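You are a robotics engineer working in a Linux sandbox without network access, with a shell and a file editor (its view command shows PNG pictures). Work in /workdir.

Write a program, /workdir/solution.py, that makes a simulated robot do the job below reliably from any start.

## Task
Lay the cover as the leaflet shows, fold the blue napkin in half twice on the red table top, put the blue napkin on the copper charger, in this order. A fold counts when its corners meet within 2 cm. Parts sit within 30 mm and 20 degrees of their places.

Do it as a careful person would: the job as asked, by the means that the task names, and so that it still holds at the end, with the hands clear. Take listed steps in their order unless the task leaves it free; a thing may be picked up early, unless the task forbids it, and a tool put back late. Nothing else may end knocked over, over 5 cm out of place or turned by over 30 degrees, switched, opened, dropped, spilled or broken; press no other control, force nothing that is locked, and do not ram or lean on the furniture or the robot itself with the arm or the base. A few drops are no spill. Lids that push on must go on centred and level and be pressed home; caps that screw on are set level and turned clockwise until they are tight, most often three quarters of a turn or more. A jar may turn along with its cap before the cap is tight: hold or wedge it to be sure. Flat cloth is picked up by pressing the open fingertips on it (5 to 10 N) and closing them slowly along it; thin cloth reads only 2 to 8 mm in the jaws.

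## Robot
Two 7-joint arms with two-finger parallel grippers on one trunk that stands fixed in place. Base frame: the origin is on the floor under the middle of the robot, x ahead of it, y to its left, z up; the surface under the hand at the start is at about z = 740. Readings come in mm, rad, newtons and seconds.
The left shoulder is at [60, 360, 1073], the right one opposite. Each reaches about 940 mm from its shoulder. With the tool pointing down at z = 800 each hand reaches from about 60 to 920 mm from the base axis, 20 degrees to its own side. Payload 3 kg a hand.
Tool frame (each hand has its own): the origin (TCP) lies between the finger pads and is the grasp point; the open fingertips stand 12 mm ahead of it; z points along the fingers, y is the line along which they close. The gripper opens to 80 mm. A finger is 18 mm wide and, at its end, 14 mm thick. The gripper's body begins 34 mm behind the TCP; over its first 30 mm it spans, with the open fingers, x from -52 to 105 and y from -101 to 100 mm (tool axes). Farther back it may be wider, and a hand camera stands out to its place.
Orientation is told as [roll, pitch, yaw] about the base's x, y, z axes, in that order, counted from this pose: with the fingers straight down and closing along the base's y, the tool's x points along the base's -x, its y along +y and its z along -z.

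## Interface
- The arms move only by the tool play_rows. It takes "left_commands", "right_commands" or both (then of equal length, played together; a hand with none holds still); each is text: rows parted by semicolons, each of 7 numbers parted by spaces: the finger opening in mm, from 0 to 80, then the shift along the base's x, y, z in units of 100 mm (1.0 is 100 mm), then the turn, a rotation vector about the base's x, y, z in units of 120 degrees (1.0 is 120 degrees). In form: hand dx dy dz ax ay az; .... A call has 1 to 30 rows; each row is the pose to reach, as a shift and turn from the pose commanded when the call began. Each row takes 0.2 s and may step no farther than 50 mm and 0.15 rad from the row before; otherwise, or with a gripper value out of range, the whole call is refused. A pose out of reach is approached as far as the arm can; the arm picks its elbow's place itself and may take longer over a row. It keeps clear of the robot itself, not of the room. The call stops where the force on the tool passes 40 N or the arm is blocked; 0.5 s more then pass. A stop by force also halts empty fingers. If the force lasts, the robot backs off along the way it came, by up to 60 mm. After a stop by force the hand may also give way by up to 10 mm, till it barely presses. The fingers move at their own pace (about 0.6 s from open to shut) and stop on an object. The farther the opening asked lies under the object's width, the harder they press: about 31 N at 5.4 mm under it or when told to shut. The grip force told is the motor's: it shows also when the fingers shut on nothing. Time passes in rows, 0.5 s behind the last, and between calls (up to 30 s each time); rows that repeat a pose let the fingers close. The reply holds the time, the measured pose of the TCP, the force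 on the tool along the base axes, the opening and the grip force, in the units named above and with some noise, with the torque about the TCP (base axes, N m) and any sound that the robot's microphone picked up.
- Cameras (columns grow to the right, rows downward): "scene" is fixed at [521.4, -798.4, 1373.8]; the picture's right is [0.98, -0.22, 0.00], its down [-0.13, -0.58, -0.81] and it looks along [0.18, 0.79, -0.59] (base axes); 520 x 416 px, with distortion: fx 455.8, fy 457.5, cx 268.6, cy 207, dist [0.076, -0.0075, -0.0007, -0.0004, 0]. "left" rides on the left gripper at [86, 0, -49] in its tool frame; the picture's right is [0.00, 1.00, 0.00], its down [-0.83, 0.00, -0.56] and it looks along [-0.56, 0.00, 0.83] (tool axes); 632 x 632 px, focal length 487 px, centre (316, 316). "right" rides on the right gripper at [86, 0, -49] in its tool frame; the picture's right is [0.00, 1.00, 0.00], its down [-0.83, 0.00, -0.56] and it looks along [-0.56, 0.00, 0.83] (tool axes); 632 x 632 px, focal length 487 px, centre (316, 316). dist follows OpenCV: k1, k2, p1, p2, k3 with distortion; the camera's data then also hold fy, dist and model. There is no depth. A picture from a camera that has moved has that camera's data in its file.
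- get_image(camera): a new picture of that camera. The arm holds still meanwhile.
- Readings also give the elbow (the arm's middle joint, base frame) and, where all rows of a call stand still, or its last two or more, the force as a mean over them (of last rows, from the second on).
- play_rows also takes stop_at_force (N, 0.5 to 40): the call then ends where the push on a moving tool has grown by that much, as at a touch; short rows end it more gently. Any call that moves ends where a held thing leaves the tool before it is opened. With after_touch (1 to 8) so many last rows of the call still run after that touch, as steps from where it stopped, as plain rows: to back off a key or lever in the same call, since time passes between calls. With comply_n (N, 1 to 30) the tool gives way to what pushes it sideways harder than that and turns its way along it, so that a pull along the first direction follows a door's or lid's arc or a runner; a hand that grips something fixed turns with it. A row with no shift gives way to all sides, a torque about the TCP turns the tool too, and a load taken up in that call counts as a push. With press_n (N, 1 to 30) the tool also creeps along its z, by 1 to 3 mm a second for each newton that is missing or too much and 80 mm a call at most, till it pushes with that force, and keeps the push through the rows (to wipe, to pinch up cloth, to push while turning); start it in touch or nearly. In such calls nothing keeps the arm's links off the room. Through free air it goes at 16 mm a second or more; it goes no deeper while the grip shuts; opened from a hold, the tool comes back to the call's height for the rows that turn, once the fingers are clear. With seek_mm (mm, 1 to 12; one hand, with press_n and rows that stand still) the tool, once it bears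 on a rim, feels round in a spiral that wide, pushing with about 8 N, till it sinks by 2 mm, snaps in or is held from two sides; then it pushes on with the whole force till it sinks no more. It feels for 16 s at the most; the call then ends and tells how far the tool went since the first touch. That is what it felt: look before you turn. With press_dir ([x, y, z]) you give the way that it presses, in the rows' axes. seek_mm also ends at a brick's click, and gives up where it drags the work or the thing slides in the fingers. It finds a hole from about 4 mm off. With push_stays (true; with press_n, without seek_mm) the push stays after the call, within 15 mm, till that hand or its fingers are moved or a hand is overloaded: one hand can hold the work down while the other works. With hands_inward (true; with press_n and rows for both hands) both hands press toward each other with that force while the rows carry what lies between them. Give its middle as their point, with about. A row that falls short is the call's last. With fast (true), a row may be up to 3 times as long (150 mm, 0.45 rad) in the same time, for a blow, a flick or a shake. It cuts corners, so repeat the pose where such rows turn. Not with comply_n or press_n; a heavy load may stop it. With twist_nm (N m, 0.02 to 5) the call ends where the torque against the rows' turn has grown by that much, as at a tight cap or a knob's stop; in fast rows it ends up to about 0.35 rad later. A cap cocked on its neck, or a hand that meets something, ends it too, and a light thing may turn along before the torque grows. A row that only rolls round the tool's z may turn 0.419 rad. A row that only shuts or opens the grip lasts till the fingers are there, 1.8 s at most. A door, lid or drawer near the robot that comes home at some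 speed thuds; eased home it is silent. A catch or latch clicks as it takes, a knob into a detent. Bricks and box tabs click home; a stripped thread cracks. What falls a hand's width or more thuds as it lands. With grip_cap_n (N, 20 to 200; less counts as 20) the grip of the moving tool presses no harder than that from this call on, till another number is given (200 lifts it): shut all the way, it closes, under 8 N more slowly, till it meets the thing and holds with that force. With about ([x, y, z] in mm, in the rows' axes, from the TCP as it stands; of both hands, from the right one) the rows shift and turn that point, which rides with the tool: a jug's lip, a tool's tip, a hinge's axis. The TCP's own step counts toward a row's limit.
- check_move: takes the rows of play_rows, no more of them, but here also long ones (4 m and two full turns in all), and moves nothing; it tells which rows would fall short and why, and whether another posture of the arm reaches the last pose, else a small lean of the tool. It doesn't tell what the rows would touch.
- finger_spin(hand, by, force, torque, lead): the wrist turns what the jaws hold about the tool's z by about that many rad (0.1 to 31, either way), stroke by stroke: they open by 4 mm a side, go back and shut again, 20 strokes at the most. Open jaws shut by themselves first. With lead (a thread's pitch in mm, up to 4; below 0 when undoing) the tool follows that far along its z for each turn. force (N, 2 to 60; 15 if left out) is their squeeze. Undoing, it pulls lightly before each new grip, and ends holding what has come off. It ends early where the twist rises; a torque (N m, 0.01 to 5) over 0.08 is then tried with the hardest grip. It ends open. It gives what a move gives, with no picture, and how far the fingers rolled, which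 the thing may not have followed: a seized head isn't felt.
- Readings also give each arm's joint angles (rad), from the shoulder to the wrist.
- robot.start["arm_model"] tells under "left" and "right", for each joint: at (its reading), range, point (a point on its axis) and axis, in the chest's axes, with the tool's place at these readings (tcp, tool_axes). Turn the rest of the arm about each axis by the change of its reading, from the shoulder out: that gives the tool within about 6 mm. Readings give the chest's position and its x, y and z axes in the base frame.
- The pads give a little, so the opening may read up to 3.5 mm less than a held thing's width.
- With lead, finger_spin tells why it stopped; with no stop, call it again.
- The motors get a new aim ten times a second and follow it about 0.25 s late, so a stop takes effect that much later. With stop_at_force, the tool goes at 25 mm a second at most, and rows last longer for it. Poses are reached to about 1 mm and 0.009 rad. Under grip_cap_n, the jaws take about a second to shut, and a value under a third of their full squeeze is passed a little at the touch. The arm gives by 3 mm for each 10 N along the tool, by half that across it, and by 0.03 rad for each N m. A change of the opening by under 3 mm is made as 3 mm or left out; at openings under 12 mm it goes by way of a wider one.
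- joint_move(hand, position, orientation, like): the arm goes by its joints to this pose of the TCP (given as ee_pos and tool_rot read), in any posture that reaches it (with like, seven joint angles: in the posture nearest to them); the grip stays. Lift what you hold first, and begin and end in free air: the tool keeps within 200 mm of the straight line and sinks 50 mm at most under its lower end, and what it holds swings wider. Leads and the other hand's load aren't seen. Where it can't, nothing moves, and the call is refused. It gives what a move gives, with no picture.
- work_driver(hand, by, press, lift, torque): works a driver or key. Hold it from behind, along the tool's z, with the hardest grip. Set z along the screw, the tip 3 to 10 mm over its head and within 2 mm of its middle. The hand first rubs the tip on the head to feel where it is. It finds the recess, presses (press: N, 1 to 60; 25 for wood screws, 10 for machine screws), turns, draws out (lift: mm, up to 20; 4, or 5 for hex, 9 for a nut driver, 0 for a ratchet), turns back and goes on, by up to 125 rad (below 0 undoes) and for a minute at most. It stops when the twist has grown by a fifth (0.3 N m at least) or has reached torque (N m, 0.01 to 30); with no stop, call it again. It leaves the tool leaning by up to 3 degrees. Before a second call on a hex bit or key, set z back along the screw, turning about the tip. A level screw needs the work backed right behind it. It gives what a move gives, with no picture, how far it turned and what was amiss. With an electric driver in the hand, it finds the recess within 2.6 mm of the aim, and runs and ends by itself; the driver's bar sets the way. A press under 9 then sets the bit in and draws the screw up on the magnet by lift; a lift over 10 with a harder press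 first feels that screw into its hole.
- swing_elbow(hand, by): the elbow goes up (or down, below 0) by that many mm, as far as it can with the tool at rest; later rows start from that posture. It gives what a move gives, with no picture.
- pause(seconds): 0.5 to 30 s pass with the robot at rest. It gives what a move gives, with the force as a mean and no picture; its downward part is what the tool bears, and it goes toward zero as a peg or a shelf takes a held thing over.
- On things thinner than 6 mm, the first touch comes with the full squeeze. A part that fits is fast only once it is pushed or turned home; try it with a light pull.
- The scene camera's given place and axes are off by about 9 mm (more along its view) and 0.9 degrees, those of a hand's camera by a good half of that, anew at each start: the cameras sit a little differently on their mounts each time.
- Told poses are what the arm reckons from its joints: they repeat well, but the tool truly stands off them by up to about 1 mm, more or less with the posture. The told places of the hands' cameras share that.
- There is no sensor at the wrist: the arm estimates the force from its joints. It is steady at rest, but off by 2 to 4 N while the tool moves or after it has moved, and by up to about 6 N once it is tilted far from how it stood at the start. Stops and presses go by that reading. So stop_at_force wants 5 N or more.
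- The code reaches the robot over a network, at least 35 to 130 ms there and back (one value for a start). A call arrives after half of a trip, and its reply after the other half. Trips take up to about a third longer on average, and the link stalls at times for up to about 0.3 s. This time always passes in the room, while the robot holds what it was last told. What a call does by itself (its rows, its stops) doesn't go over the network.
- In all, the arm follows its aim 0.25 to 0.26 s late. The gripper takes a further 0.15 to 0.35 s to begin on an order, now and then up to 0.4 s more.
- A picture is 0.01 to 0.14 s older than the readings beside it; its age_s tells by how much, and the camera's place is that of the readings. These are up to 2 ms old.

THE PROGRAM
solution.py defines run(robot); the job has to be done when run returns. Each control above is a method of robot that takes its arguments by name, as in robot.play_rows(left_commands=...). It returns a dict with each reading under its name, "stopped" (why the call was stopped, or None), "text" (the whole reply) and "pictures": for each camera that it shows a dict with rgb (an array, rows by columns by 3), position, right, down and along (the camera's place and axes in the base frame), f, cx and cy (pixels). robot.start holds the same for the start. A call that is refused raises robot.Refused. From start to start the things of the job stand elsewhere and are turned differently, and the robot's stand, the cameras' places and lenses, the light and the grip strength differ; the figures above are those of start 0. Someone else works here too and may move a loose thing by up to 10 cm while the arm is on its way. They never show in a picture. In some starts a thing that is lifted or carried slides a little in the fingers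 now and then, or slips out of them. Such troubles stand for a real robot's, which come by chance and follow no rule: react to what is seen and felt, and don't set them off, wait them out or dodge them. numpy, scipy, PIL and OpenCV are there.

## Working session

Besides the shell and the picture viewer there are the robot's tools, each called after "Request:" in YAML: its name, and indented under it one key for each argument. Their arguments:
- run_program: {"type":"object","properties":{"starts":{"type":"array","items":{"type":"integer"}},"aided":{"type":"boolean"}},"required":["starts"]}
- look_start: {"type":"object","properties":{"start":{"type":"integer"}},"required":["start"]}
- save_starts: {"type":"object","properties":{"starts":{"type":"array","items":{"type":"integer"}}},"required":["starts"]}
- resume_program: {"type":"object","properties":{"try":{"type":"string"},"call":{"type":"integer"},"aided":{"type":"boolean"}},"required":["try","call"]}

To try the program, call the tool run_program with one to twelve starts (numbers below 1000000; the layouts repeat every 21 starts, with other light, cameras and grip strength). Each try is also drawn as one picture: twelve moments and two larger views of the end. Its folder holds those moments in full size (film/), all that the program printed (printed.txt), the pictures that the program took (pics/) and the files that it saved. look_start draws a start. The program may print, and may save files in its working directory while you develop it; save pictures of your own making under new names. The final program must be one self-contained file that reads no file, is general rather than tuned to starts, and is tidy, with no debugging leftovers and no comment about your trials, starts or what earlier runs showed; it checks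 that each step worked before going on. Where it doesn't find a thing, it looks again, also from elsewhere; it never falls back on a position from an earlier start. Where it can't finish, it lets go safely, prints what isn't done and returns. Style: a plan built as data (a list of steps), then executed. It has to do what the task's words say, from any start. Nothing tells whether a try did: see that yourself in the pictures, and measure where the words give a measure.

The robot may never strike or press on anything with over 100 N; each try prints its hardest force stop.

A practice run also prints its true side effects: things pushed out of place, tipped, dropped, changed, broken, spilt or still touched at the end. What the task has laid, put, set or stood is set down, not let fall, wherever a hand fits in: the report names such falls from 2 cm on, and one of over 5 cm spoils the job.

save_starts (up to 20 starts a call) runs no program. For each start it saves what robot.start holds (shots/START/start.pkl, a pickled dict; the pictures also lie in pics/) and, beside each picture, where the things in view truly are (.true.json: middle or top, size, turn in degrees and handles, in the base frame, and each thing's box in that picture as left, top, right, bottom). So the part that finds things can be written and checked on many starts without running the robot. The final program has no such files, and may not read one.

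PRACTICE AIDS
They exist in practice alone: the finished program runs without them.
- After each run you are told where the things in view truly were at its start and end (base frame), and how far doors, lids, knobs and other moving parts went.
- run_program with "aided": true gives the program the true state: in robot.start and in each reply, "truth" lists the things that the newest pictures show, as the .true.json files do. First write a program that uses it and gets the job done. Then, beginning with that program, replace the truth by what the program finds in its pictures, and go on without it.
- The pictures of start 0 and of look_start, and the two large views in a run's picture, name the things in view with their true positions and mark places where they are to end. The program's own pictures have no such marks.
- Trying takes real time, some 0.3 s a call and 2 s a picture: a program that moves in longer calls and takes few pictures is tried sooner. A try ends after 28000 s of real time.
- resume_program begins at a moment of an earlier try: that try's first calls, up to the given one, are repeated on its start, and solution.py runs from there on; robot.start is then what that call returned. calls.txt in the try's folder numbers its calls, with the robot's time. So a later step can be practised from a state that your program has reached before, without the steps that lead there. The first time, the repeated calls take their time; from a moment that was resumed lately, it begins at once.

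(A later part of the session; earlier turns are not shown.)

```bash
cd /workdir; sed -n '/== 9/,/== 10/p' runs/063_start9/log.txt | cut -c1-170 | tail -n +4;  sed -n '/== 6/,$p' runs/063_start10/log.txt | cut -c1-170 | tail -n +5; for s in 8 16; do sed -n '/== 9/,/== 10/p' runs/063_start$s/log.txt | grep -A3 -E 'scoop|  open' | cut -c1-170 | grep -v -e '--' -e ' end '; done; grep -h -A3 'let go' runs/063_start{6,8,9,16}/log.txt | grep -A3 '305' | grep -v look | cut -c1-150
```

```text
    end [-19, 424] expected [-15, 428]
    end [-20, 263] expected [-19, 263]
  scoop [[-19, 399], [-20, 280]]
    T 459 before [[308, 260, 1], [303, 262, 1], [-20, 266, -17], [-16, 262, -10]] open 0.48 top 10 sides [324, 5, 323, 9] max 328
   widths [2.0, 2.3]
    end [183, 428] expected [190, 423]
    end [182, 268] expected [190, 256]
    T 475 free [[180, 266, 1], [175, 267, 1], [25, 275, 182], [21, 265, 187]] open 0.26 top 188 sides [244, 5, 235, 11] max 244
  open [[158, 403], [156, 284]] [2.0, 2.3] [[-15, -14, -91], [15, -14, 89]]
    T 479 held [[182, 267, 1], [177, 267, 1], [160, 280, 36], [161, 269, 41]] open 0.24 top 41 sides [45, 5, 41, 12] max 45
  look 493 [[26, 434], [27, 265], [194, 267], [181, 431]] size 161 167 turn 1 miss [3, 2, 3, 5] fill 0.98
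    T 493  [[182, 267, 1], [177, 267, 1], [178, 283, 25], [195, 269, 4]] open 0.25 top 31 sides [13, 5, 28, 30] max 30
== 10 turn its open side to the edge  call 272 T 493
  corners left [([323, 372], -165, 93, [30, 75], 0.01), ([252, 448], 174, 96, [22, 22], 0.11), ([180, 243], 122, 87, [40, 75], 0.02)]
  pinch left True 2.1 0.0
  corners right [([179, 239], 120, 86, [75, 75], 0.02), ([91, 266], 38, 111, [16, 75], 0.13)]
  pinch right True 2.2 0.0
  taut 295 [[100, 540], [100, 245]]
    T 364  [[88, 571, 34], [111, 555, 315], [101, 232, 320], [101, 258, 36]] open 0.1 top 336 sides [313, 282, 323, 285] max 443
  let go [[305, 533], [305, 252]] [1.9, 2.2]
    T 372 held [[4, 565, 3], [319, 548, 35], [307, 237, 36], [19, 238, 4]] open 0.91 top 54 sides [328, 317, 311, 289] max 448
  look 386 [[10, 566], [16, 238], [337, 236], [338, 561]] size 324 327 turn -0 miss [1, 5, 1, 6] fill 0.99
    T 386  [[4, 564, 3], [336, 563, 1], [338, 238, 8], [19, 238, 4]] open 0.96 top 16 sides [327, 332, 325, 319] max 467
== 7 check the cover before folding  call 209 T 386
== 8 fold the napkin in half  call 212 T 391
  look 398 [[9, 565], [15, 238], [336, 237], [337, 561]] size 324 326 turn -0 miss [2, 6, 2, 6] fill 0.99
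    T 398  [[4, 564, 3], [336, 563, 1], [338, 238, 8], [19, 238, 4]] open 0.96 top 16 sides [327, 332, 325, 319] max 467
    end [-11, 562] expected [-19, 565]
    end [-11, 238] expected [-19, 238]
    end [-17, 563] expected [-19, 562]
    end [-13, 239] expected [-19, 238]
    end [-18, 564] expected [-19, 563]
    end [-7, 240] expected [-19, 239]
    end [-18, 566] expected [-19, 564]
    end [-8, 240] expected [-19, 240]
fold the napkin in half: the napkin's end does not follow the fingers
  scoop [[-24, 400], [-22, 284]]
    T 515 before [[313, 263, 1], [310, 262, 1], [-19, 266, -4], [-19, 266, -3]] open 0.5 top 10 sides [332, 3, 329, 1] max 332
   widths [2.2, 2.2]
  open [[156, 395], [155, 278]] [2.2, 2.2] [[-15, -14, -90], [15, -14, 90]]
    T 539 held [[187, 260, 1], [185, 259, 1], [160, 261, 35], [161, 265, 37]] open 0.25 top 38 sides [44, 2, 42, 4] max 44
  look 553 [[17, 422], [22, 254], [191, 259], [186, 425]] size 169 167 turn 2 miss [2, 3, 5, 4] fill 0.98
    T 553  [[187, 260, 1], [185, 259, 1], [185, 260, 4], [189, 264, 5]] open 0.26 top 16 sides [6, 2, 3, 5] max 7
  scoop [[-22, 398], [-22, 281]]
    T 441 before [[311, 260, 1], [306, 264, 1], [-23, 266, -10], [-18, 263, -7]] open 0.5 top 13 sides [329, 6, 329, 6] max 334
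   widths [2.3, 2.3]
  open [[158, 398], [153, 281]] [2.3, 2.3] [[-15, -14, -92], [15, -14, 88]]
    T 460 held [[178, 261, 1], [176, 266, 1], [159, 269, 38], [160, 268, 41]] open 0.24 top 44 sides [44, 5, 40, 3] max 44
  look 474 [[34, 440], [22, 270], [189, 260], [200, 425]] size 167 168 turn -4 miss [3, 3, 5, 6] fill 0.98
    T 474  [[177, 260, 1], [176, 266, 1], [187, 265, 5], [189, 263, 4]] open 0.26 top 16 sides [12, 6, 11, 3] max 13
  let go [[305, 533], [305, 252]] [1.3, 2.0]
    T 474 held [[12, 580, 2], [324, 520, 13], [306, 232, 36], [8, 252, 5]] open 0.92 top 53 sides [328, 317, 289, 300] max 456
    T 487  [[12, 580, 2], [343, 540, 1], [331, 231, 1], [8, 252, 5]] open 0.96 top 20 sides [328, 333, 309, 323] max 472
--
  let go [[305, 533], [305, 252]] [2.1, 2.2]
    T 400 held [[19, 562, 3], [325, 546, 29], [318, 233, 32], [24, 235, 4]] open 0.87 top 50 sides [327, 307, 313, 295] max 445
    T 415  [[19, 562, 3], [341, 552, 2], [332, 231, 1], [24, 235, 4]] open 0.89 top 26 sides [327, 322, 321, 308] max 455
--
  let go [[305, 531], [305, 254]] [2.0, 1.7]
    T 340 held [[2, 559, 3], [319, 519, 10], [315, 240, 29], [22, 233, 4]] open 0.9 top 55 sides [326, 319, 279, 294] max 447
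    T 354  [[2, 559, 3], [328, 538, 1], [344, 237, 1], [22, 233, 4]] open 0.96 top 19 sides [326, 326, 301, 322] max 469
--
  let go [[305, 535], [305, 250]] [2.3, 1.6]
    T 325 held [[21, 588, 2], [324, 550, 30], [318, 237, 28], [5, 260, 4]] open 0.9 top 50 sides [328, 306, 313, 314] max 460
    T 339  [[21, 588, 2], [348, 559, 1], [328, 228, 4], [5, 260, 4]] open 0.96 top 12 sides [328, 328, 331, 324] max 473
```

```bash
cd /workdir; wc -l dev/p*.py; cat mk2.sh; cat dev/p1_motion.py dev/p2_view.py
```

```text
  197 dev/p1_motion.py
  155 dev/p2_view.py
  177 dev/p3_parts.py
  323 dev/p4_table.py
  164 dev/p5_cell.py
  147 dev/p6_cover.py
  125 dev/p7_cloth.py
   62 dev/p7_old.py
  428 dev/p8_napkin.py
   61 dev/p9_job.py
 1839 total
#!/bin/sh
cd /workdir && ./mk.sh p1_motion.py p2_view.py p3_parts.py p4_table.py p5_cell.py p6_cover.py p7_cloth.py p8_napkin.py "$@"
import functools
import itertools
import math
from collections import Counter, namedtuple

import cv2
import numpy as np
from scipy import ndimage, optimize
from scipy.spatial.transform import Rotation

# ---------------------------------------------------------------- the robot

HANDS = ("left", "right")
OTHER = {"left": "right", "right": "left"}
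SIDE = {"left": 1.0, "right": -1.0}
TABLE_Z = 740.0
TIP = 12.0                      # the fingertips stand this far ahead of the TCP
TOUCH_Z = TABLE_Z + TIP         # TCP height at which they meet the table
ARM_REACH = 712.0               # shoulder to wrist centre, a little short of stretched
WRIST_BACK, WRIST_SIDE = 207.0, 88.0
FINGERS_DOWN = np.diag([-1.0, 1.0, -1.0])
CAMERA_AT = np.array([86.0, 0.0, -49.0])
CAMERA_LEAN = 34.2


class Trouble(Exception):
    """A step went wrong in a way that another attempt may mend."""


def heading(deg):
    return np.array([math.cos(math.radians(deg)), math.sin(math.radians(deg))])


def bearing(v):
    return math.degrees(math.atan2(v[1], v[0]))


def wrap(deg, period=360.0):
    return (deg + period / 2) % period - period / 2


def length(v):
    return float(np.linalg.norm(v))


def pose(xy, z, yaw=0.0, pitch=0.0, roll=0.0):
    """A tool pose: x, y, z in mm, then roll, pitch, yaw in degrees."""
    return np.array([xy[0], xy[1], z, roll, pitch, yaw], float)


def raised(p, dz):
    return p + [0, 0, dz, 0, 0, 0]


def at_height(p, z):
    return raised(p, z - p[2])


def turn_of(p):
    return Rotation.from_euler("xyz", p[3:], degrees=True)


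def tool_axes(p):
    (sr, sp, sy), (cr, cp, cy) = np.sin(np.radians(p[3:])), np.cos(np.radians(p[3:]))
    turn = np.array([[cy * cp, cy * sp * sr - sy * cr, cy * sp * cr + sy * sr],
                     [sy * cp, sy * sp * sr + cy * cr, sy * sp * cr - cy * sr],
                     [-sp, cp * sr, cp * cr]])
    return turn @ FINGERS_DOWN


def shoulder(hand):
    return np.array([60.0, 360.0 * SIDE[hand], 1073.0])


def wrist_twist(hand, p):
    """The tool's yaw against the arm's own direction, counted the way the wrist turns farther."""
    twist = -SIDE[hand] * (p[5] - bearing(p[:2] - shoulder(hand)[:2]))
    return 45.0 + wrap(twist - 45.0)


def unwound(hand, p):
    """The same pose, its yaw written so that blends stay inside the wrist's range."""
    q = p.copy()
    q[5] = bearing(p[:2] - shoulder(hand)[:2]) - SIDE[hand] * wrist_twist(hand, p)
    return q


def stretch(hand, p):
    """Distance from the shoulder to the wrist centre at this tool pose."""
    along = tool_axes(p)[:, 2]
    v = p[:3] - WRIST_BACK * along - shoulder(hand)
    axial = v @ along
    return math.hypot(axial, length(v - axial * along) - WRIST_SIDE)


def reachable(hand, p):
    return stretch(hand, p) <= ARM_REACH and -105.0 <= wrist_twist(hand, p) <= 198.0


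def drawn_in(hand, poses):
    """The path through these poses in short legs, bent toward the shoulder where it would leave the reach."""
    path = [poses[0]]
    for a, b in zip(poses, poses[1:]):
        legs = math.ceil(max(length((b - a)[:3]) / 40.0, np.abs(b - a)[3:].sum() / 7.5))
        for p in np.linspace(a, b, legs + 1)[1:]:
            while stretch(hand, p) > ARM_REACH + 1.0:
                p[:2] += 2.0 * heading(bearing(shoulder(hand)[:2] - p[:2]))
            path.append(p)
    return path


def viewpoint(target, distance, yaw, pitch):
    """The tool pose from which its camera looks at a point from that far."""
    p = pose((0, 0), 0, yaw, pitch)
    axes = tool_axes(p)
    lean = math.radians(CAMERA_LEAN)
    sight = axes @ [-math.sin(lean), 0.0, math.cos(lean)]
    p[:3] = np.asarray(target, float) - distance * sight - axes @ CAMERA_AT
    return p


class Arms:
    """Absolute tool paths on top of the robot's relative rows."""

    def __init__(self, robot):
        self.robot = robot
        self.reply = robot.start
        self.aim = {h: self.measured(h) for h in HANDS}
        self.opening = {h: min(80.0, self.width(h)) for h in HANDS}
        self.pressed = set()        # hands whose aim a press has shifted

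    def measured(self, hand):
        angles = np.degrees(self.reply[hand + "_tool_rot"])
        return unwound(hand, np.concatenate([self.reply[hand + "_ee_pos"], angles]))

    def width(self, hand):
        return self.reply[hand + "_width"]

    def force(self, hand):
        return np.array(self.reply[hand + "_wrist_force"])

    def arrived(self, hand, p, within=2.0):
        here = self.measured(hand)
        turn = math.degrees((turn_of(here) * turn_of(p).inv()).magnitude())
        return length(here[:3] - p[:3]) <= within and turn <= within / 2

    def play(self, paths, openings=None, **options):
        """Plays one pose a row for each hand, with one opening or one a row; returns why it stopped, if it did."""
        rows = max(len(path) for path in paths.values())
        openings = {hand: np.broadcast_to((openings or {}).get(hand, self.opening[hand]), rows) for hand in paths}
        for first in range(0, rows, 30):
            commands = {}
            for hand, path in paths.items():
                part = list(zip(openings[hand], list(path) + [path[-1]] * rows))[first:first + 30]
                commands[hand + "_commands"] = "; ".join(self.row(hand, *row) for row in part)
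                self.opening[hand], self.aim[hand] = part[-1][0], part[-1][1].copy()
            self.reply = self.robot.play_rows(**commands, **options)
            stopped = self.reply["stopped"]
            if "out of reach" in self.reply["text"] or not ("press_n" in options or all(
                    self.arrived(hand, self.aim[hand], 9.0) for hand in paths)):
                stopped = stopped or "fell short"
            for hand in paths:
                if stopped or "press_n" in options or hand in self.pressed:
                    self.aim[hand] = self.measured(hand)
            self.pressed = self.pressed | set(paths) if "press_n" in options else self.pressed - set(paths)
            if stopped:
                return stopped
        return None

    def row(self, hand, opening, p):
        shift = (p[:3] - self.aim[hand][:3]) / 100.0
        turn = (turn_of(p) * turn_of(self.aim[hand]).inv()).as_rotvec() / math.radians(120.0)
        return " ".join("%.5f" % v for v in (opening, *shift, *turn))

    def paths(self, *goals, step=45.0):
        """Rows through a series of {hand: pose}, the hands keeping pace with each other."""
        here = {hand: self.aim[hand] for goal in goals for hand in goal}
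        paths = {hand: [] for hand in here}
        for goal in goals:
            there = {h: unwound(h, goal[h]) if h in goal else here[h] for h in here}
            rows = max(math.ceil(max(length((there[h] - here[h])[:3]) / step,
                                     np.abs(there[h] - here[h])[3:].sum() / 8.0, 1.0)) for h in here)
            for hand in here:
                paths[hand] += list(np.linspace(here[hand], there[hand], rows + 1)[1:])
            here = there
        return paths

    def move(self, hand, *poses, opening=None, step=45.0, **options):
        openings = None if opening is None else {hand: opening}
        return self.play(self.paths(*({hand: p} for p in poses), step=step), openings, **options)

    def grip(self, hand, opening, rows=1, **options):
        return self.play({hand: [self.aim[hand]] * rows}, {hand: opening}, **options)

    def picture(self, camera):
        return self.robot.get_image(camera=camera)["pictures"][camera]


# ---------------------------------------------------------------- pictures

CHARGER_RADIUS, CHARGER_RIM_Z, CHARGER_WELL_Z = 150.0, 754.5, 745.0
NO_MOUNT_ERROR = np.zeros(6)


class View:
    """A hand camera's picture, with the correction found for that camera's mount."""

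    def __init__(self, picture, mount=NO_MOUNT_ERROR):
        self.told_at = np.array(picture["position"], float)
        told = np.array([picture["right"], picture["down"], picture["along"]], float).T
        self.told_axes = Rotation.from_matrix(told).as_matrix()
        self.f, self.centre = picture["f"], np.array([picture["cx"], picture["cy"]]) - 0.5
        self.rgb = cv2.GaussianBlur(picture["rgb"].astype(np.float32), (0, 0), 0.8)
        red, green, blue = np.moveaxis(self.rgb + 4.0, 2, 0)
        self.green = np.log(green / red)        # the table is far below 0, white is 0
        self.blue = np.log(blue / green)        # gold is below 0, blue things above
        self.light = self.rgb.mean(axis=2)
        self.shape = self.light.shape
        self.remount(mount)

    def remount(self, mount):
        self.at = self.told_at + self.told_axes @ mount[:3]
        self.axes = self.told_axes @ Rotation.from_rotvec(mount[3:], degrees=True).as_matrix()
        return self

    def project(self, points):
        local = (np.asarray(points, float) - self.at) @ self.axes
        return self.centre + self.f * local[..., :2] / np.maximum(local[..., 2:], 1.0)

    def rays(self, pixels):
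        flat = (np.asarray(pixels, float) - self.centre) / self.f
        return np.concatenate([flat, np.ones_like(flat[..., :1])], axis=-1) @ self.axes.T

    def ground(self, pixels, z):
        """Where these pixels' rays meet the level plane at that height."""
        rays = self.rays(pixels)
        return self.at[:2] + rays[..., :2] * (z - self.at[2]) / np.minimum(rays[..., 2:], -0.02)

    def clear(self, pixels, margin=4):
        """Whether pixels lie in the picture and off the two corners that the open fingers fill."""
        height, width = self.shape
        u, v = pixels[..., 0], pixels[..., 1]
        inside = (u >= margin) & (u < width - margin) & (v >= margin) & (v < height - margin)
        return inside & ((v < 0.70 * height) | (np.abs(u - width / 2) < 0.23 * width))

    def sample(self, image, pixels):
        return ndimage.map_coordinates(image, [pixels[..., 1], pixels[..., 0]], order=1, mode="nearest")

    def off_table(self):
        return (self.green > -0.26) | (self.blue < -0.14) | (self.blue > 0.12)

    def copper(self):
        return (self.blue < -0.17) & (self.green > -0.55) & (self.green < 0.0)


def with_z(xy, z):
    xy = np.asarray(xy, float)
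    return np.concatenate([xy, np.full_like(xy[..., :1], z)], axis=-1)


def circle(centre, radius, count=24):
    angles = np.linspace(0, 2 * math.pi, count, endpoint=False)
    return np.asarray(centre)[:2] + radius * np.stack([np.cos(angles), np.sin(angles)], axis=1)


def blobs(mask, least):
    """Outlines of a mask's connected parts of at least that many pixels, the largest first."""
    outlines, _ = cv2.findContours(mask.astype(np.uint8), cv2.RETR_EXTERNAL, cv2.CHAIN_APPROX_NONE)
    outlines = [o[:, 0] for o in outlines if cv2.contourArea(o) >= least]
    return sorted(outlines, key=cv2.contourArea, reverse=True)


def morph(mask, operation, size):
    kernel = cv2.getStructuringElement(cv2.MORPH_ELLIPSE, (size, size))
    return cv2.morphologyEx(mask.astype(np.uint8), operation, kernel) > 0


def find_charger(view):
    """The charger's middle and pixels on its rim, or None."""
    for outline in blobs(morph(view.copper(), cv2.MORPH_OPEN, 5), 8000)[:2]:
        points = view.ground(outline[view.clear(outline)], CHARGER_RIM_Z)
        if len(points) < 200:
            continue
        inside = view.ground(outline.mean(axis=0), CHARGER_RIM_Z)
        fit = optimize.least_squares(lambda c: np.linalg.norm(points - c, axis=1) - CHARGER_RADIUS,
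                                     inside, loss="cauchy", f_scale=4.0)
        rim = rim_pixels(view, fit.x)
        if len(rim) >= 50 and np.median(np.abs(fit.fun)) < 6.0:
            return fit.x, rim
    return None


def rim_pixels(view, centre):
    """Sub-pixel points where the copper gives way to the table, sought along radii."""
    radii = np.arange(CHARGER_RADIUS - 14, CHARGER_RADIUS + 18, 0.25)
    spokes = view.project(with_z(np.stack([circle(centre, r, 180) for r in radii], axis=1), CHARGER_RIM_Z))
    spokes = spokes[view.clear(spokes).all(axis=1)]
    found = []
    for spoke, green, covered in zip(spokes, view.sample(view.rgb[..., 1], spokes),
                                     view.sample(view.off_table().astype(float), spokes)):
        if covered[:8].min() < 0.5 or covered[-24:].max() > 0.5:
            continue
        last = np.flatnonzero(covered > 0.5)[-1]
        near = np.arange(max(last - 12, 1), last + 12)
        found.append(spoke[near[np.argmax(green[near - 1] - green[near + 1])]])
    return np.array(found).reshape(-1, 2)


def fit_mount(sightings, centre):
    """The mount error that makes several views of the rim agree; also the rim's middle and misfit."""
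    prior = np.array([5.0, 5.0, 5.0, 0.5, 0.5, 0.5])

    def misfit(x):
        errors = [np.linalg.norm(view.remount(x[:6]).ground(rim, CHARGER_RIM_Z) - x[6:], axis=1) - CHARGER_RADIUS
                  for view, rim in sightings]
        return np.concatenate(errors + [2.0 * x[:6] / prior])

    fit = optimize.least_squares(misfit, np.concatenate([NO_MOUNT_ERROR, centre]), loss="soft_l1", f_scale=1.0)
    return fit.x[:6], fit.x[6:], float(np.median(np.abs(fit.fun[:-6])))


class Chart:
    """A view redrawn from straight above on a level plane, a pixel to the mm: rows x, columns y."""

    def __init__(self, view, z, low=None, high=None):
        if low is None:
            height, width = view.shape
            seen = view.ground([[0, 0], [width, 0], [0, height], [width, height]], z)
            low = np.maximum(seen.min(axis=0), (330, -800))
            high = np.minimum(seen.max(axis=0), (1060, 800))
        self.view, self.z, self.origin = view, z, np.floor(low)
        size = np.maximum(np.ceil(high) - self.origin, 80).astype(int)
        self.points = self.origin + np.moveaxis(np.indices(size), 0, 2)
        self.pixels = view.project(with_z(self.points, z)).astype(np.float32)
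        steep = np.linalg.norm(self.points - view.at[:2], axis=2) < 1.9 * (view.at[2] - z)
        self.seen = view.clear(self.pixels) & steep

    def draw(self, image):
        return cv2.remap(image.astype(np.float32), self.pixels, None, cv2.INTER_LINEAR,
                         borderMode=cv2.BORDER_REPLICATE)

    def mask(self, mask):
        return (self.draw(mask) > 0.5) & self.seen

    def place(self, outline):
        """Base coordinates of an outline's (column, row) points."""
        return self.origin + np.asarray(outline, float)[..., ::-1]

    def value(self, image, xy):
        where = np.moveaxis(np.asarray(xy, float) - self.origin, -1, 0)
        return ndimage.map_coordinates(image.astype(np.float32), where, order=1, mode="constant")
```

```bash
cd /workdir; cat dev/p3_parts.py dev/p4_table.py
```

```text
# ---------------------------------------------------------------- the parts of the cover

Spot = namedtuple("Spot", "xy yaw")
Part = namedtuple("Part", "height width grip_z symmetry outline")
# A mark is a colour that a part shows (weight above 0) or lacks (below 0) at points of its own frame.
Mark = namedtuple("Mark", "colour points weight")
Pattern = namedtuple("Pattern", "z marks least")

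HANDLE = [(-90, 3), (-83, 6.5), (-68, 7), (-40, 5.5), (0, 3.5), (14, 3.2)]
FORK_PROFILE = np.array(HANDLE + [(23, 5), (35, 10.5), (48, 11), (90, 10)])
SPOON_PROFILE = np.array(HANDLE + [(31, 3.5), (36, 11), (46, 17), (60, 19.5), (74, 17), (84, 11), (89, 3)])
GLASS_TOP, GLASS_FOOT = (22.0, 808.0), (17.0, 740.0)       # radius, height


def both_sides(profile):
    return np.vstack([profile, profile[::-1] * [1, -1]])


def square(half):
    return half * np.array([[1.0, 1], [-1, 1], [-1, -1], [1, -1]])


PARTS = {
    "fork": Part(14, 7, 753.5, 360, both_sides(FORK_PROFILE)),
    "spoon": Part(15, 9, 753.5, 360, both_sides(SPOON_PROFILE)),
    "glass": Part(68, 42, 786.0, 0, circle((0, 0), 23, 16)),
    "favour box": Part(42, 45, 764.0, 90, square(23)),
    "tea light": Part(30, 48, 758.0, 0, circle((0, 0), 24, 16)),
}


def patterns():
    grid = np.moveaxis(np.mgrid[-30:31:2, -30:31:2], 0, 2).reshape(-1, 2).astype(float)
    radius, lid, arms = np.hypot(*grid.T), np.abs(grid).max(axis=1) <= 20, np.abs(grid).min(axis=1)
    return {
        "glass": Pattern(804.0, [Mark("cobalt", grid[radius <= 17], 1.0)], 0.7),
        "favour box": Pattern(780.0, [Mark("bluish", grid[lid & (arms <= 2) & (radius > 9)], 0.6),
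                                      Mark("pale", grid[lid & (arms >= 6)], 0.4)], 0.78),
        "tea light": Pattern(769.5, [Mark("white", grid[radius <= 20], 1.0),
                                     Mark("white", grid[(radius >= 24) & (radius <= 28)], -1.0)], 0.78),
    }


PATTERNS = patterns()


def colour(view, name):
    """How surely each pixel shows that colour, from 0 to 1."""
    def above(values, level, softness=0.04):
        return np.clip(0.5 + (values - level) / (2 * softness), 0, 1)

    green, blue = view.green, view.blue
    bright = above(view.light, 1.15 * np.median(view.light[~view.off_table()]), 8.0)
    return {
        "gold": lambda: above(green, -0.24) * above(-blue, 0.0, 0.02) * bright,
        "pale": lambda: above(green, -0.32) * above(-blue, -0.02) * bright,
        "white": lambda: above(green, -0.11) * above(blue, -0.125, 0.02) * above(-blue, -0.05) * bright,
        "bluish": lambda: above(green, -0.12) * above(blue, 0.05),
        "cobalt": lambda: above(green, -0.1) * above(blue, 0.28),
    }[name]()


def placed(points, spot):
    """Points of a part's own frame, where they lie on the table."""
    return spot.xy + np.asarray(points) @ np.array([heading(spot.yaw), heading(spot.yaw + 90)])


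def match_pattern(view, name):
    """The spot where the view shows most of a part's pattern, and how much of it."""
    pattern, symmetry = PATTERNS[name], PARTS[name].symmetry
    chart = Chart(view, pattern.z)
    layers = {m.colour: chart.draw(colour(view, m.colour)) * chart.seen for m in pattern.marks}
    coarse = {c: cv2.GaussianBlur(layer, (0, 0), 1.2)[::2, ::2] for c, layer in layers.items()}
    reach = int(max(np.linalg.norm(m.points, axis=1).max() for m in pattern.marks) / 2) + 2
    best = (-math.inf, None)
    for yaw in np.arange(0, max(symmetry, 1), 10):
        kernels = {c: np.zeros((2 * reach + 1,) * 2, np.float32) for c in layers}
        for mark in pattern.marks:
            cells = np.rint(placed(mark.points / 2, Spot(reach, yaw))).astype(int)
            np.add.at(kernels[mark.colour], tuple(cells.T), mark.weight / len(cells))
        score = sum(cv2.filter2D(coarse[c], -1, kernels[c], borderType=cv2.BORDER_CONSTANT) for c in layers)
        cell = np.unravel_index(score.argmax(), score.shape)
        if score[cell] > best[0]:
            best = (score[cell], np.array([*(chart.origin + 2 * np.array(cell)), yaw]))

    def share(x, images):
        return sum(m.weight * chart.value(images[m.colour], placed(m.points, Spot(x[:2], x[2]))).mean()
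                   for m in pattern.marks)

    smooth = {c: cv2.GaussianBlur(layer, (0, 0), 1.5) for c, layer in layers.items()}
    simplex = best[1] + np.vstack([np.zeros(3), 2.0 * np.eye(3)])
    x = optimize.minimize(lambda x: -share(x, smooth), best[1], method="Nelder-Mead",
                          options={"initial_simplex": simplex, "xatol": 0.1, "fatol": 1e-3}).x
    return Spot(x[:2], wrap(x[2], symmetry) if symmetry else 0.0), share(x, layers)


def fit_glass(view, near):
    """The middle of an upright glass whose outline fits the blue patch near that point, or None."""
    chart = Chart(view, GLASS_TOP[1], near - 110, near + 110)
    body = morph(chart.mask((view.green > -0.27) & (view.blue > -0.07)), cv2.MORPH_OPEN, 5)
    outlines = [o for o in blobs(body, 800) if cv2.pointPolygonTest(o, (110, 110), False) > 0]
    if not outlines:
        return None
    points = chart.place(outlines[0])
    radii, heights = np.linspace(GLASS_TOP, GLASS_FOOT, 15).T
    shrink = (view.at[2] - GLASS_TOP[1]) / (view.at[2] - heights)

    def outside(centre):
        middles = view.at[:2] + (centre - view.at[:2]) * shrink[:, None]
        return (np.linalg.norm(points[:, None] - middles, axis=2) - radii * shrink).min(axis=1)

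    away = heading(bearing(near - view.at[:2]))
    fits = [optimize.least_squares(outside, near + d * away, loss="cauchy", f_scale=1.5) for d in (0, 15, 30)]
    fit = min(fits, key=lambda f: f.cost)
    return Spot(fit.x, 0.0) if (np.abs(fit.fun) < 3).sum() > 80 else None


def find_cutlery(view, name):
    """The fork or the spoon: a slim golden patch, told apart by its widths from end to end."""
    chart = Chart(view, TABLE_Z + 7)
    gold = morph(chart.draw(colour(view, "gold")) > 0.5, cv2.MORPH_CLOSE, 5)
    bulky = morph(morph(gold, cv2.MORPH_OPEN, 45), cv2.MORPH_DILATE, 5)
    profile = FORK_PROFILE if name == "fork" else SPOON_PROFILE
    for outline in blobs(gold & ~bulky & chart.seen, 1200):
        points = chart.place(outline)
        if not (chart.value(chart.seen, np.vstack([points + d for d in square(3)])) > 0.5).all():
            continue
        axis = np.linalg.svd(points - points.mean(axis=0), full_matrices=False)[2][0]
        along, across = points @ axis, points @ [-axis[1], axis[0]]
        if not 168 < np.ptp(along) < 194:
            continue
        slices = np.minimum((along - along.min()) / np.ptp(along) * 18, 17).astype(int)
        widths = np.array([np.ptp(across[slices == k]) for k in range(18)])
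        middles = np.array([across[slices == k].min() for k in range(18)]) + widths / 2
        stations = np.linspace(-85, 85, 18)
        lean, offset = np.polyfit(stations, middles, 1)
        expected = 2 * np.interp(stations, *profile.T) + 1.5
        errors = [math.sqrt(np.mean((widths - expected[::way])[1:-1] ** 2)) for way in (1, -1)]
        if min(errors) > 4.0 or np.abs(middles - lean * stations - offset).max() > 9:
            continue
        xy = axis * (along.min() + along.max()) / 2 + np.array([-axis[1], axis[0]]) * offset
        return Spot(xy, wrap(bearing(axis) + math.degrees(lean) + 180 * int(np.argmin(errors))))
    return None


def find_part(view, name):
    """Where the view shows a part, whole and the right way up, or None."""
    if name not in PATTERNS:
        return find_cutlery(view, name)
    spot, share = match_pattern(view, name)
    if share < PATTERNS[name].least:
        return None
    if name == "glass":
        spot = fit_glass(view, spot.xy)
    if spot is None:
        return None
    outline = with_z(placed(PARTS[name].outline, spot), PATTERNS[name].z)
    return spot if view.clear(view.project(outline)).all() else None


def still_there(view, name, spot):
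    """Whether a close view, which may show only some of a part, shows it at that spot."""
    if name in PATTERNS:
        points, z = circle((0, 0), 13, 12), PATTERNS[name].z
    else:
        points, z = np.linspace((-80, 0), (80, 0), 33), TABLE_Z + 7
    sideways = np.linspace(-5, 5, 5)[:, None, None] * [0, 1]
    pixels = view.project(with_z(placed(points + sideways, spot), z))
    seen = view.clear(pixels).all(axis=0)
    covered = view.sample(view.off_table().astype(float), pixels).max(axis=0) > 0.5
    return seen.sum() < len(points) / 4 or covered[seen].mean() > 0.85


def cloth_mask(view):
    return (view.green > -0.06) & (view.green + view.blue > 0.08) & (view.blue > 0.0) & (view.blue < 0.33)


# ---------------------------------------------------------------- room on the table

MAP_LOW, MAP_HIGH, CELL = np.array([250.0, -900.0]), np.array([1300.0, 900.0]), 2.5
LEAFLET_HEIGHT, LEAFLET_LEAN = 275.0, 25.0
Grasp = namedtuple("Grasp", "cost pose opening")
Transfer = namedtuple("Transfer", "cost hand pick place goal")
Pull = namedtuple("Pull", "cost hand start end")
PULL_OPENING = 50.0


def dense(outline):
    return np.vstack([np.linspace(a, b, 1 + int(length(b - a) / 8), endpoint=False)
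                      for a, b in zip(outline, np.roll(outline, -1, axis=0))])


@functools.lru_cache(maxsize=None)
def gripper_points(opening):
    """Points on the undersides of the fingers and of the hand, in the tool's frame."""
    def slab(xs, ys, z):
        return [(x, y, z) for x in xs for y in ys]

    fingers = []
    for z, thick in ((TIP, 14), (-4, 16), (-20, 23)):
        for side in (-1, 1):
            fingers += slab((-9, 0, 9), side * (opening / 2 + np.linspace(0, thick, 3)), z)
    body = slab(np.linspace(-32, 32, 5), np.linspace(-101, 101, 13), -34)
    body += slab((-52,), np.linspace(-40, 40, 5), -38)
    body += slab(np.linspace(45, 105, 5), (-20, 0, 20), -34) + slab((105,), (-20, 0, 20), -70)
    body += slab((-52, 35), np.linspace(-101, 101, 7), -100)
    for z in (-160, -260):
        body += [(x, y, z) for x, y in circle((0, 0), 60, 12)]
    return np.array(fingers, float), np.array(body, float)


def cells_of(xy):
    cells = np.rint((np.asarray(xy)[..., :2] - MAP_LOW) / CELL).astype(int)
    return np.clip(cells, 0, ((MAP_HIGH - MAP_LOW) / CELL).astype(int) - 1)


def grown(mask, margin):
    return morph(mask, cv2.MORPH_DILATE, 2 * round(margin / CELL) + 1)


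class Table:
    """What the pictures have shown of the table: bare top, leaflet, napkin, charger and parts."""

    def __init__(self):
        size = ((MAP_HIGH - MAP_LOW) / CELL).astype(int)
        self.points = MAP_LOW + CELL * np.moveaxis(np.indices(size), 0, 2)
        self.seen, self.bare, self.cloth = (np.zeros(size, bool) for _ in range(3))
        self.charger = None
        self.spots = {}
        self.ahead = 0.0
        self.edge = None

    def note(self, view):
        pixels = view.project(with_z(self.points, TABLE_Z)).astype(np.float32)
        near = np.linalg.norm(self.points - view.at[:2], axis=2) < 1.6 * (view.at[2] - TABLE_Z)
        seen = view.clear(pixels) & near

        def drawn(mask):
            return cv2.remap(mask.astype(np.uint8), pixels, None, cv2.INTER_NEAREST) > 0

        bare = morph(drawn(~view.off_table()) & seen, cv2.MORPH_OPEN, 3)
        self.cloth |= morph(drawn(cloth_mask(view)) & seen & ~self.bare, cv2.MORPH_OPEN, 9)
        self.cloth &= ~bare
        self.bare |= bare
        self.seen |= seen

    def note_cloth(self, outline):
        self.cloth = self.footprint(self.base(outline))

    def find_edge(self, views):
        """The near edge of the top, from cameras that stand over the top and so see none of its side."""
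        points = [np.zeros((0, 2))]
        for view in views:
            chart = Chart(view, TABLE_Z)
            bare = morph(chart.mask(~view.off_table()), cv2.MORPH_OPEN, 7)
            first, columns = bare.argmax(axis=0), np.arange(bare.shape[1])
            points.append(chart.points[first, columns][(first >= 8) & chart.seen[first - 8, columns]])
        ahead, left = (np.vstack(points) - self.charger - (0.5, 0.0)).T
        if (ahead < 0).sum() < 200:
            return False
        fit = optimize.least_squares(lambda e: ahead - e[0] - e[1] * left, [np.median(ahead[ahead < 0]), 0.0],
                                     loss="cauchy", f_scale=1.5)
        self.edge, self.ahead = fit.x[0], -math.degrees(math.atan(fit.x[1]))
        return (np.abs(fit.fun) < 3).sum() > 200

    def from_charger(self, ahead, left):
        return placed([ahead, left], Spot(self.charger, self.ahead))

    def base(self, points):
        """Base coordinates of points given as mm in from the near edge and mm left of the charger's middle."""
        return placed(np.asarray(points) + (self.edge, 0.0), Spot(self.charger, self.ahead))

    def local(self, xy):
        return placed(np.asarray(xy) - self.charger, Spot(0.0, -self.ahead)) - (self.edge, 0.0)

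    def on_top(self, xy, inset):
        """Whether points lie that far inside the part of the top that was seen."""
        top = np.zeros(self.bare.shape, np.uint8)
        cv2.fillConvexPoly(top, cv2.convexHull(cv2.findNonZero(morph(self.bare, cv2.MORPH_OPEN, 9).view(np.uint8))), 1)
        return CELL * ndimage.distance_transform_edt(top)[tuple(np.moveaxis(cells_of(xy), -1, 0))] >= inset

    def footprint(self, outline):
        mask = np.zeros(self.bare.shape, np.uint8)
        cv2.fillPoly(mask, [cells_of(outline)[:, ::-1].astype(np.int32)], 1)
        return mask > 0

    def fixtures(self, margin, cloth_height):
        """Heights above the top of the leaflet, the charger and the napkin."""
        behind = self.points[..., 0] > self.charger[0] + CHARGER_RADIUS + 40
        unknown = ~self.bare & behind
        for name, spot in self.spots.items():
            unknown &= ~grown(self.footprint(placed(PARTS[name].outline, spot)), 5)
        leaflet = grown(morph(unknown, cv2.MORPH_OPEN, 25), margin + 2)
        depth = CELL * np.cumsum(leaflet, axis=0)
        heights = np.minimum(depth / math.tan(math.radians(LEAFLET_LEAN)), LEAFLET_HEIGHT)
        radius = np.linalg.norm(self.points - self.charger, axis=2)
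        charger = np.interp(radius, [100 - margin, 112 - margin, 135 - margin, CHARGER_RADIUS + margin],
                            [5, 10, 15, 15], right=0)
        return np.maximum.reduce([heights, charger, cloth_height * grown(self.cloth, margin)])

    def with_parts(self, heights, spots, margin):
        for name, spot in spots.items():
            heights = np.maximum(heights, PARTS[name].height * grown(
                self.footprint(placed(PARTS[name].outline, spot)), margin))
        return heights

    def heights(self, margin, without=(), cloth_height=60.0):
        others = {n: s for n, s in self.spots.items() if n not in without}
        return self.with_parts(self.fixtures(margin, cloth_height), others, margin)


def headroom(heights, points):
    """How far the lowest of these points stays above what stands under it."""
    return float((points[:, 2] - TABLE_Z - heights[tuple(cells_of(points).T)]).min())


def carried(points, p):
    return p[:3] + points @ tool_axes(p).T


def hand_fits(heights, p, opening):
    fingers, body = gripper_points(opening)
    return headroom(heights, carried(fingers, p)) > -1.0 and headroom(heights, carried(body, p)) > 2.5


def hand_points(opening):
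    return np.vstack(gripper_points(opening))


def path_headroom(heights, points, poses):
    """The least headroom of points of the tool along a path through these poses."""
    steps = [np.linspace(a, b, 2 + int(max(length((b - a)[:3]) / 12, np.abs(b - a)[3:].max() / 5)))
             for a, b in zip(poses, poses[1:])]
    return min(headroom(heights, carried(points, p)) for p in np.vstack(steps))


class Planner:
    """Chooses how a part gets from where it is to its place."""

    MARGINS = ((12.0, 0.0), (7.0, 12.0), (3.0, 40.0))       # mm kept from other things, and its cost
    PITCHES = (0, -10, 10, -15, -20, 20, -25, -30, 30, 38, 45)

    def __init__(self, table):
        self.table = table
        self.fixtures = [table.fixtures(margin, cloth_height=35.0) for margin, _ in self.MARGINS]

    def maps(self, spots, name):
        others = {n: s for n, s in spots.items() if n != name}
        return [self.table.with_parts(fixed, others, margin) for fixed, (margin, _) in zip(self.fixtures, self.MARGINS)]

    def holds(self, name, picking):
        """Ways to hold a part: (how it sits in the fingers, turn of the hand on it, roll, cost)."""
        symmetry = PARTS[name].symmetry
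        for pitch in self.PITCHES:
            if symmetry == 0:
                yield from (((pitch, 0, 0), turn, 0, abs(pitch)) for turn in range(0, 360, 15))
                continue
            skews = (0, -15, 15, -28, 28) if picking else (0,)
            rolls = (0, -7, 7, -13, 13, -18, 18)[:1 if not picking else 3 if symmetry == 360 else 7]
            for along in (0, -18, 12) if symmetry == 360 else (0,):
                for turn in range(0, 360, 180 if symmetry == 360 else 90):
                    seat = (pitch, along, turn % symmetry)
                    cost = abs(pitch) + abs(along)
                    yield from ((seat, turn + skew, roll, cost + 2.5 * abs(roll) + 2 * abs(skew))
                                for skew in skews for roll in rolls)

    def grasps(self, name, spot, hand, maps, picking):
        """The cheapest feasible grasp for each way the part can sit in the fingers."""
        part, best = PARTS[name], {}
        if length(spot.xy - shoulder(hand)[:2]) > 910:
            return best
        rooms = [i for i, heights in enumerate(maps)
                 if picking or headroom(heights, with_z(placed(dense(part.outline), spot), TABLE_Z)) >= 0]
        for seat, turn, roll, cost in sorted(self.holds(name, picking), key=lambda hold: hold[3]) if rooms else ():
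            if seat in best and best[seat].cost < cost:
                continue
            p = unwound(hand, pose(placed([seat[1], 0], spot), part.grip_z, spot.yaw + turn, seat[0], roll))
            if not reachable(hand, raised(p, 3.0)):
                continue
            cost += 0.6 * max(0.0, stretch(hand, p) - 685) + 0.06 * abs(wrist_twist(hand, p) - 20)
            skew = abs(wrap(turn, 90)) if part.symmetry else 0
            span = part.width + (45 if part.symmetry == 90 else 18) * math.sin(math.radians(skew))
            for room in rooms:
                for slack, dear in ((26, 0), (14, 8)) if picking and not roll else ((14, 0),):
                    opening = min(80.0, span + slack)
                    q = raised(p, max(0.0, TABLE_Z + 1.2 - carried(gripper_points(opening)[0], p)[:, 2].min()))
                    total = cost + dear + self.MARGINS[room][1]
                    if (seat not in best or total < best[seat].cost) and hand_fits(maps[room], q, opening):
                        best[seat] = Grasp(total, q, opening)
        return best

    def picks(self, name, spots):
        maps = self.maps(spots, name)
        return {hand: self.grasps(name, spots[name], hand, maps, True) for hand in HANDS}

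    def direct(self, name, picks, goal, maps):
        """The cheapest single pick and place, or None."""
        options = []
        for hand in HANDS:
            places = self.grasps(name, goal, hand, maps, False) if picks[hand] else {}
            options += [Transfer(picks[hand][s].cost + places[s].cost + 40, hand, picks[hand][s], places[s], goal)
                        for s in places if s in picks[hand]]
        return min(options, key=lambda t: t.cost, default=None)

    def free_spots(self, name, maps, start, goal):
        """Roomy spots on the top, those least out of the way first."""
        grid = self.table.points[::8, ::8].reshape(-1, 2)
        grid = grid[self.table.on_top(grid, 55) & (grid[:, 0] < 880)]
        yaws = {0: (0,), 90: (start.yaw, goal.yaw), 360: goal.yaw + np.arange(-90, 61, 30)}
        spots = [Spot(xy, yaw) for xy in grid for yaw in yaws[PARTS[name].symmetry]
                 if length(xy - start.xy) > 40 and length(xy - goal.xy) > 60]
        outline = dense(PARTS[name].outline)
        spots = [s for s in spots if headroom(maps[0], with_z(placed(outline, s), TABLE_Z)) >= 0]
        inside = self.table.on_top(np.array([placed(outline, s) for s in spots]), 30).all(axis=1)
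        return sorted((s for s, ok in zip(spots, inside) if ok),
                      key=lambda s: length(s.xy - start.xy) + length(s.xy - goal.xy) + abs(s.xy[0] - 650))

    def by_way_of(self, name, spots, picks, goal, candidates, enough):
        """Pairs of transfers through the first few candidate spots that serve, the cheapest first."""
        maps, pairs = self.maps(spots, name), []
        for spot in candidates[:80]:
            first = self.direct(name, picks, spot, maps)
            second = first and self.direct(name, self.picks(name, {**spots, name: spot}), goal, maps)
            if second:
                pairs.append([first, second])
            if len(pairs) == enough:
                break
        return sorted(pairs, key=total_cost)

    def route(self, name, goal, spots):
        """One transfer, or two by way of a spot that both grasps can serve; None if there is no way."""
        maps, picks = self.maps(spots, name), self.picks(name, spots)
        givers = [hand for hand in HANDS if picks[hand]]
        takers = [hand for hand in HANDS if self.grasps(name, goal, hand, maps, False)]
        if not givers or not takers:
            return self.pull(name, spots, maps) if takers and PARTS[name].symmetry == 360 else None
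        single = self.direct(name, picks, goal, maps)
        options = [[single]] if single else []
        if single is None or single.cost > 120:
            between = [s for s in self.free_spots(name, maps, spots[name], goal)
                       if all(min(length(s.xy - shoulder(h)[:2]) for h in hands) < 785 for hands in (givers, takers))]
            options += self.by_way_of(name, spots, picks, goal, between, 6)
        return min(options, key=total_cost, default=None)

    def pull(self, name, spots, maps):
        """Cutlery beyond the reach of a level grasp is drawn nearer with two fingertips."""
        spot, outline = spots[name], dense(PARTS[name].outline)
        hand = min(HANDS, key=lambda h: length(spot.xy - shoulder(h)[:2]))
        inward = max((spot.yaw + 90, spot.yaw - 90), key=lambda a: heading(a) @ (shoulder(hand)[:2] - spot.xy))
        for distance, pitch, skew in itertools.product((85, 70, 55, 40, 25), (20, 30, 38, 45), (0, -12, 12)):
            line = [Spot(spot.xy + d * heading(inward), spot.yaw) for d in np.linspace(0, distance, 6)]
            start, end = (unwound(hand, pose(spot.xy + d * heading(inward), TABLE_Z, inward + skew, pitch))
                          for d in (-30, distance - 8))
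            lift = TABLE_Z + 1.5 - carried(gripper_points(PULL_OPENING)[0], start)[:, 2].min()
            start, end = raised(start, lift), raised(end, lift)
            if (all(reachable(hand, p) and hand_fits(maps[1], p, PULL_OPENING) for p in np.linspace(start, end, 6))
                    and all(headroom(maps[2], with_z(placed(outline, s), TABLE_Z)) >= 0 for s in line[1:])
                    and any(self.picks(name, {**spots, name: line[-1]}).values())):
                return [Pull(200.0, hand, start, end)]
        return None

    def next_move(self, name, goals, later):
        """(part, transfer) that brings this part nearer its place. Parts that come later go aside
        first where they are in its way, or where it would shut them in."""
        spots = self.table.spots
        later = [n for n in later if n in spots]
        legs = self.route(name, goals[name], spots)
        if legs:
            for other in later:
                if not any(self.picks(other, {**spots, name: goals[name]}).values()):
                    transfer = self.set_aside(other, goals)
                    if transfer:
                        return other, transfer
            return name, legs[0]
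        for away in [(n,) for n in later] + list(itertools.combinations(later, 2)):
            if self.route(name, goals[name], {n: s for n, s in spots.items() if n not in away}):
                for other in away:
                    transfer = self.set_aside(other, goals)
                    if transfer:
                        return other, transfer
        raise Trouble("no way to bring the %s to its place" % name)

    def set_aside(self, name, goals):
        """A transfer to a spot clear of the other parts and of their places, or None."""
        spots = self.table.spots
        maps, picks = self.maps(spots, name), self.picks(name, spots)
        givers = [hand for hand in HANDS if picks[hand]]
        gap = 135 if PARTS[name].height > 45 else 60
        wanted = np.vstack([placed(dense(PARTS[n].outline), s)
                            for n, s in [*goals.items(), *spots.items()] if n != name])
        clear = [s for s in (self.free_spots(name, maps, spots[name], goals[name]) if givers else ())
                 if np.linalg.norm(wanted - s.xy, axis=1).min() > gap
                 and min(length(s.xy - shoulder(hand)[:2]) for hand in givers) < 790]
        transfers = (self.direct(name, picks, spot, maps) for spot in clear[:80])
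        return min(itertools.islice(filter(None, transfers), 6), key=lambda t: t.cost, default=None)


def total_cost(transfers):
    return sum(transfer.cost for transfer in transfers)
```

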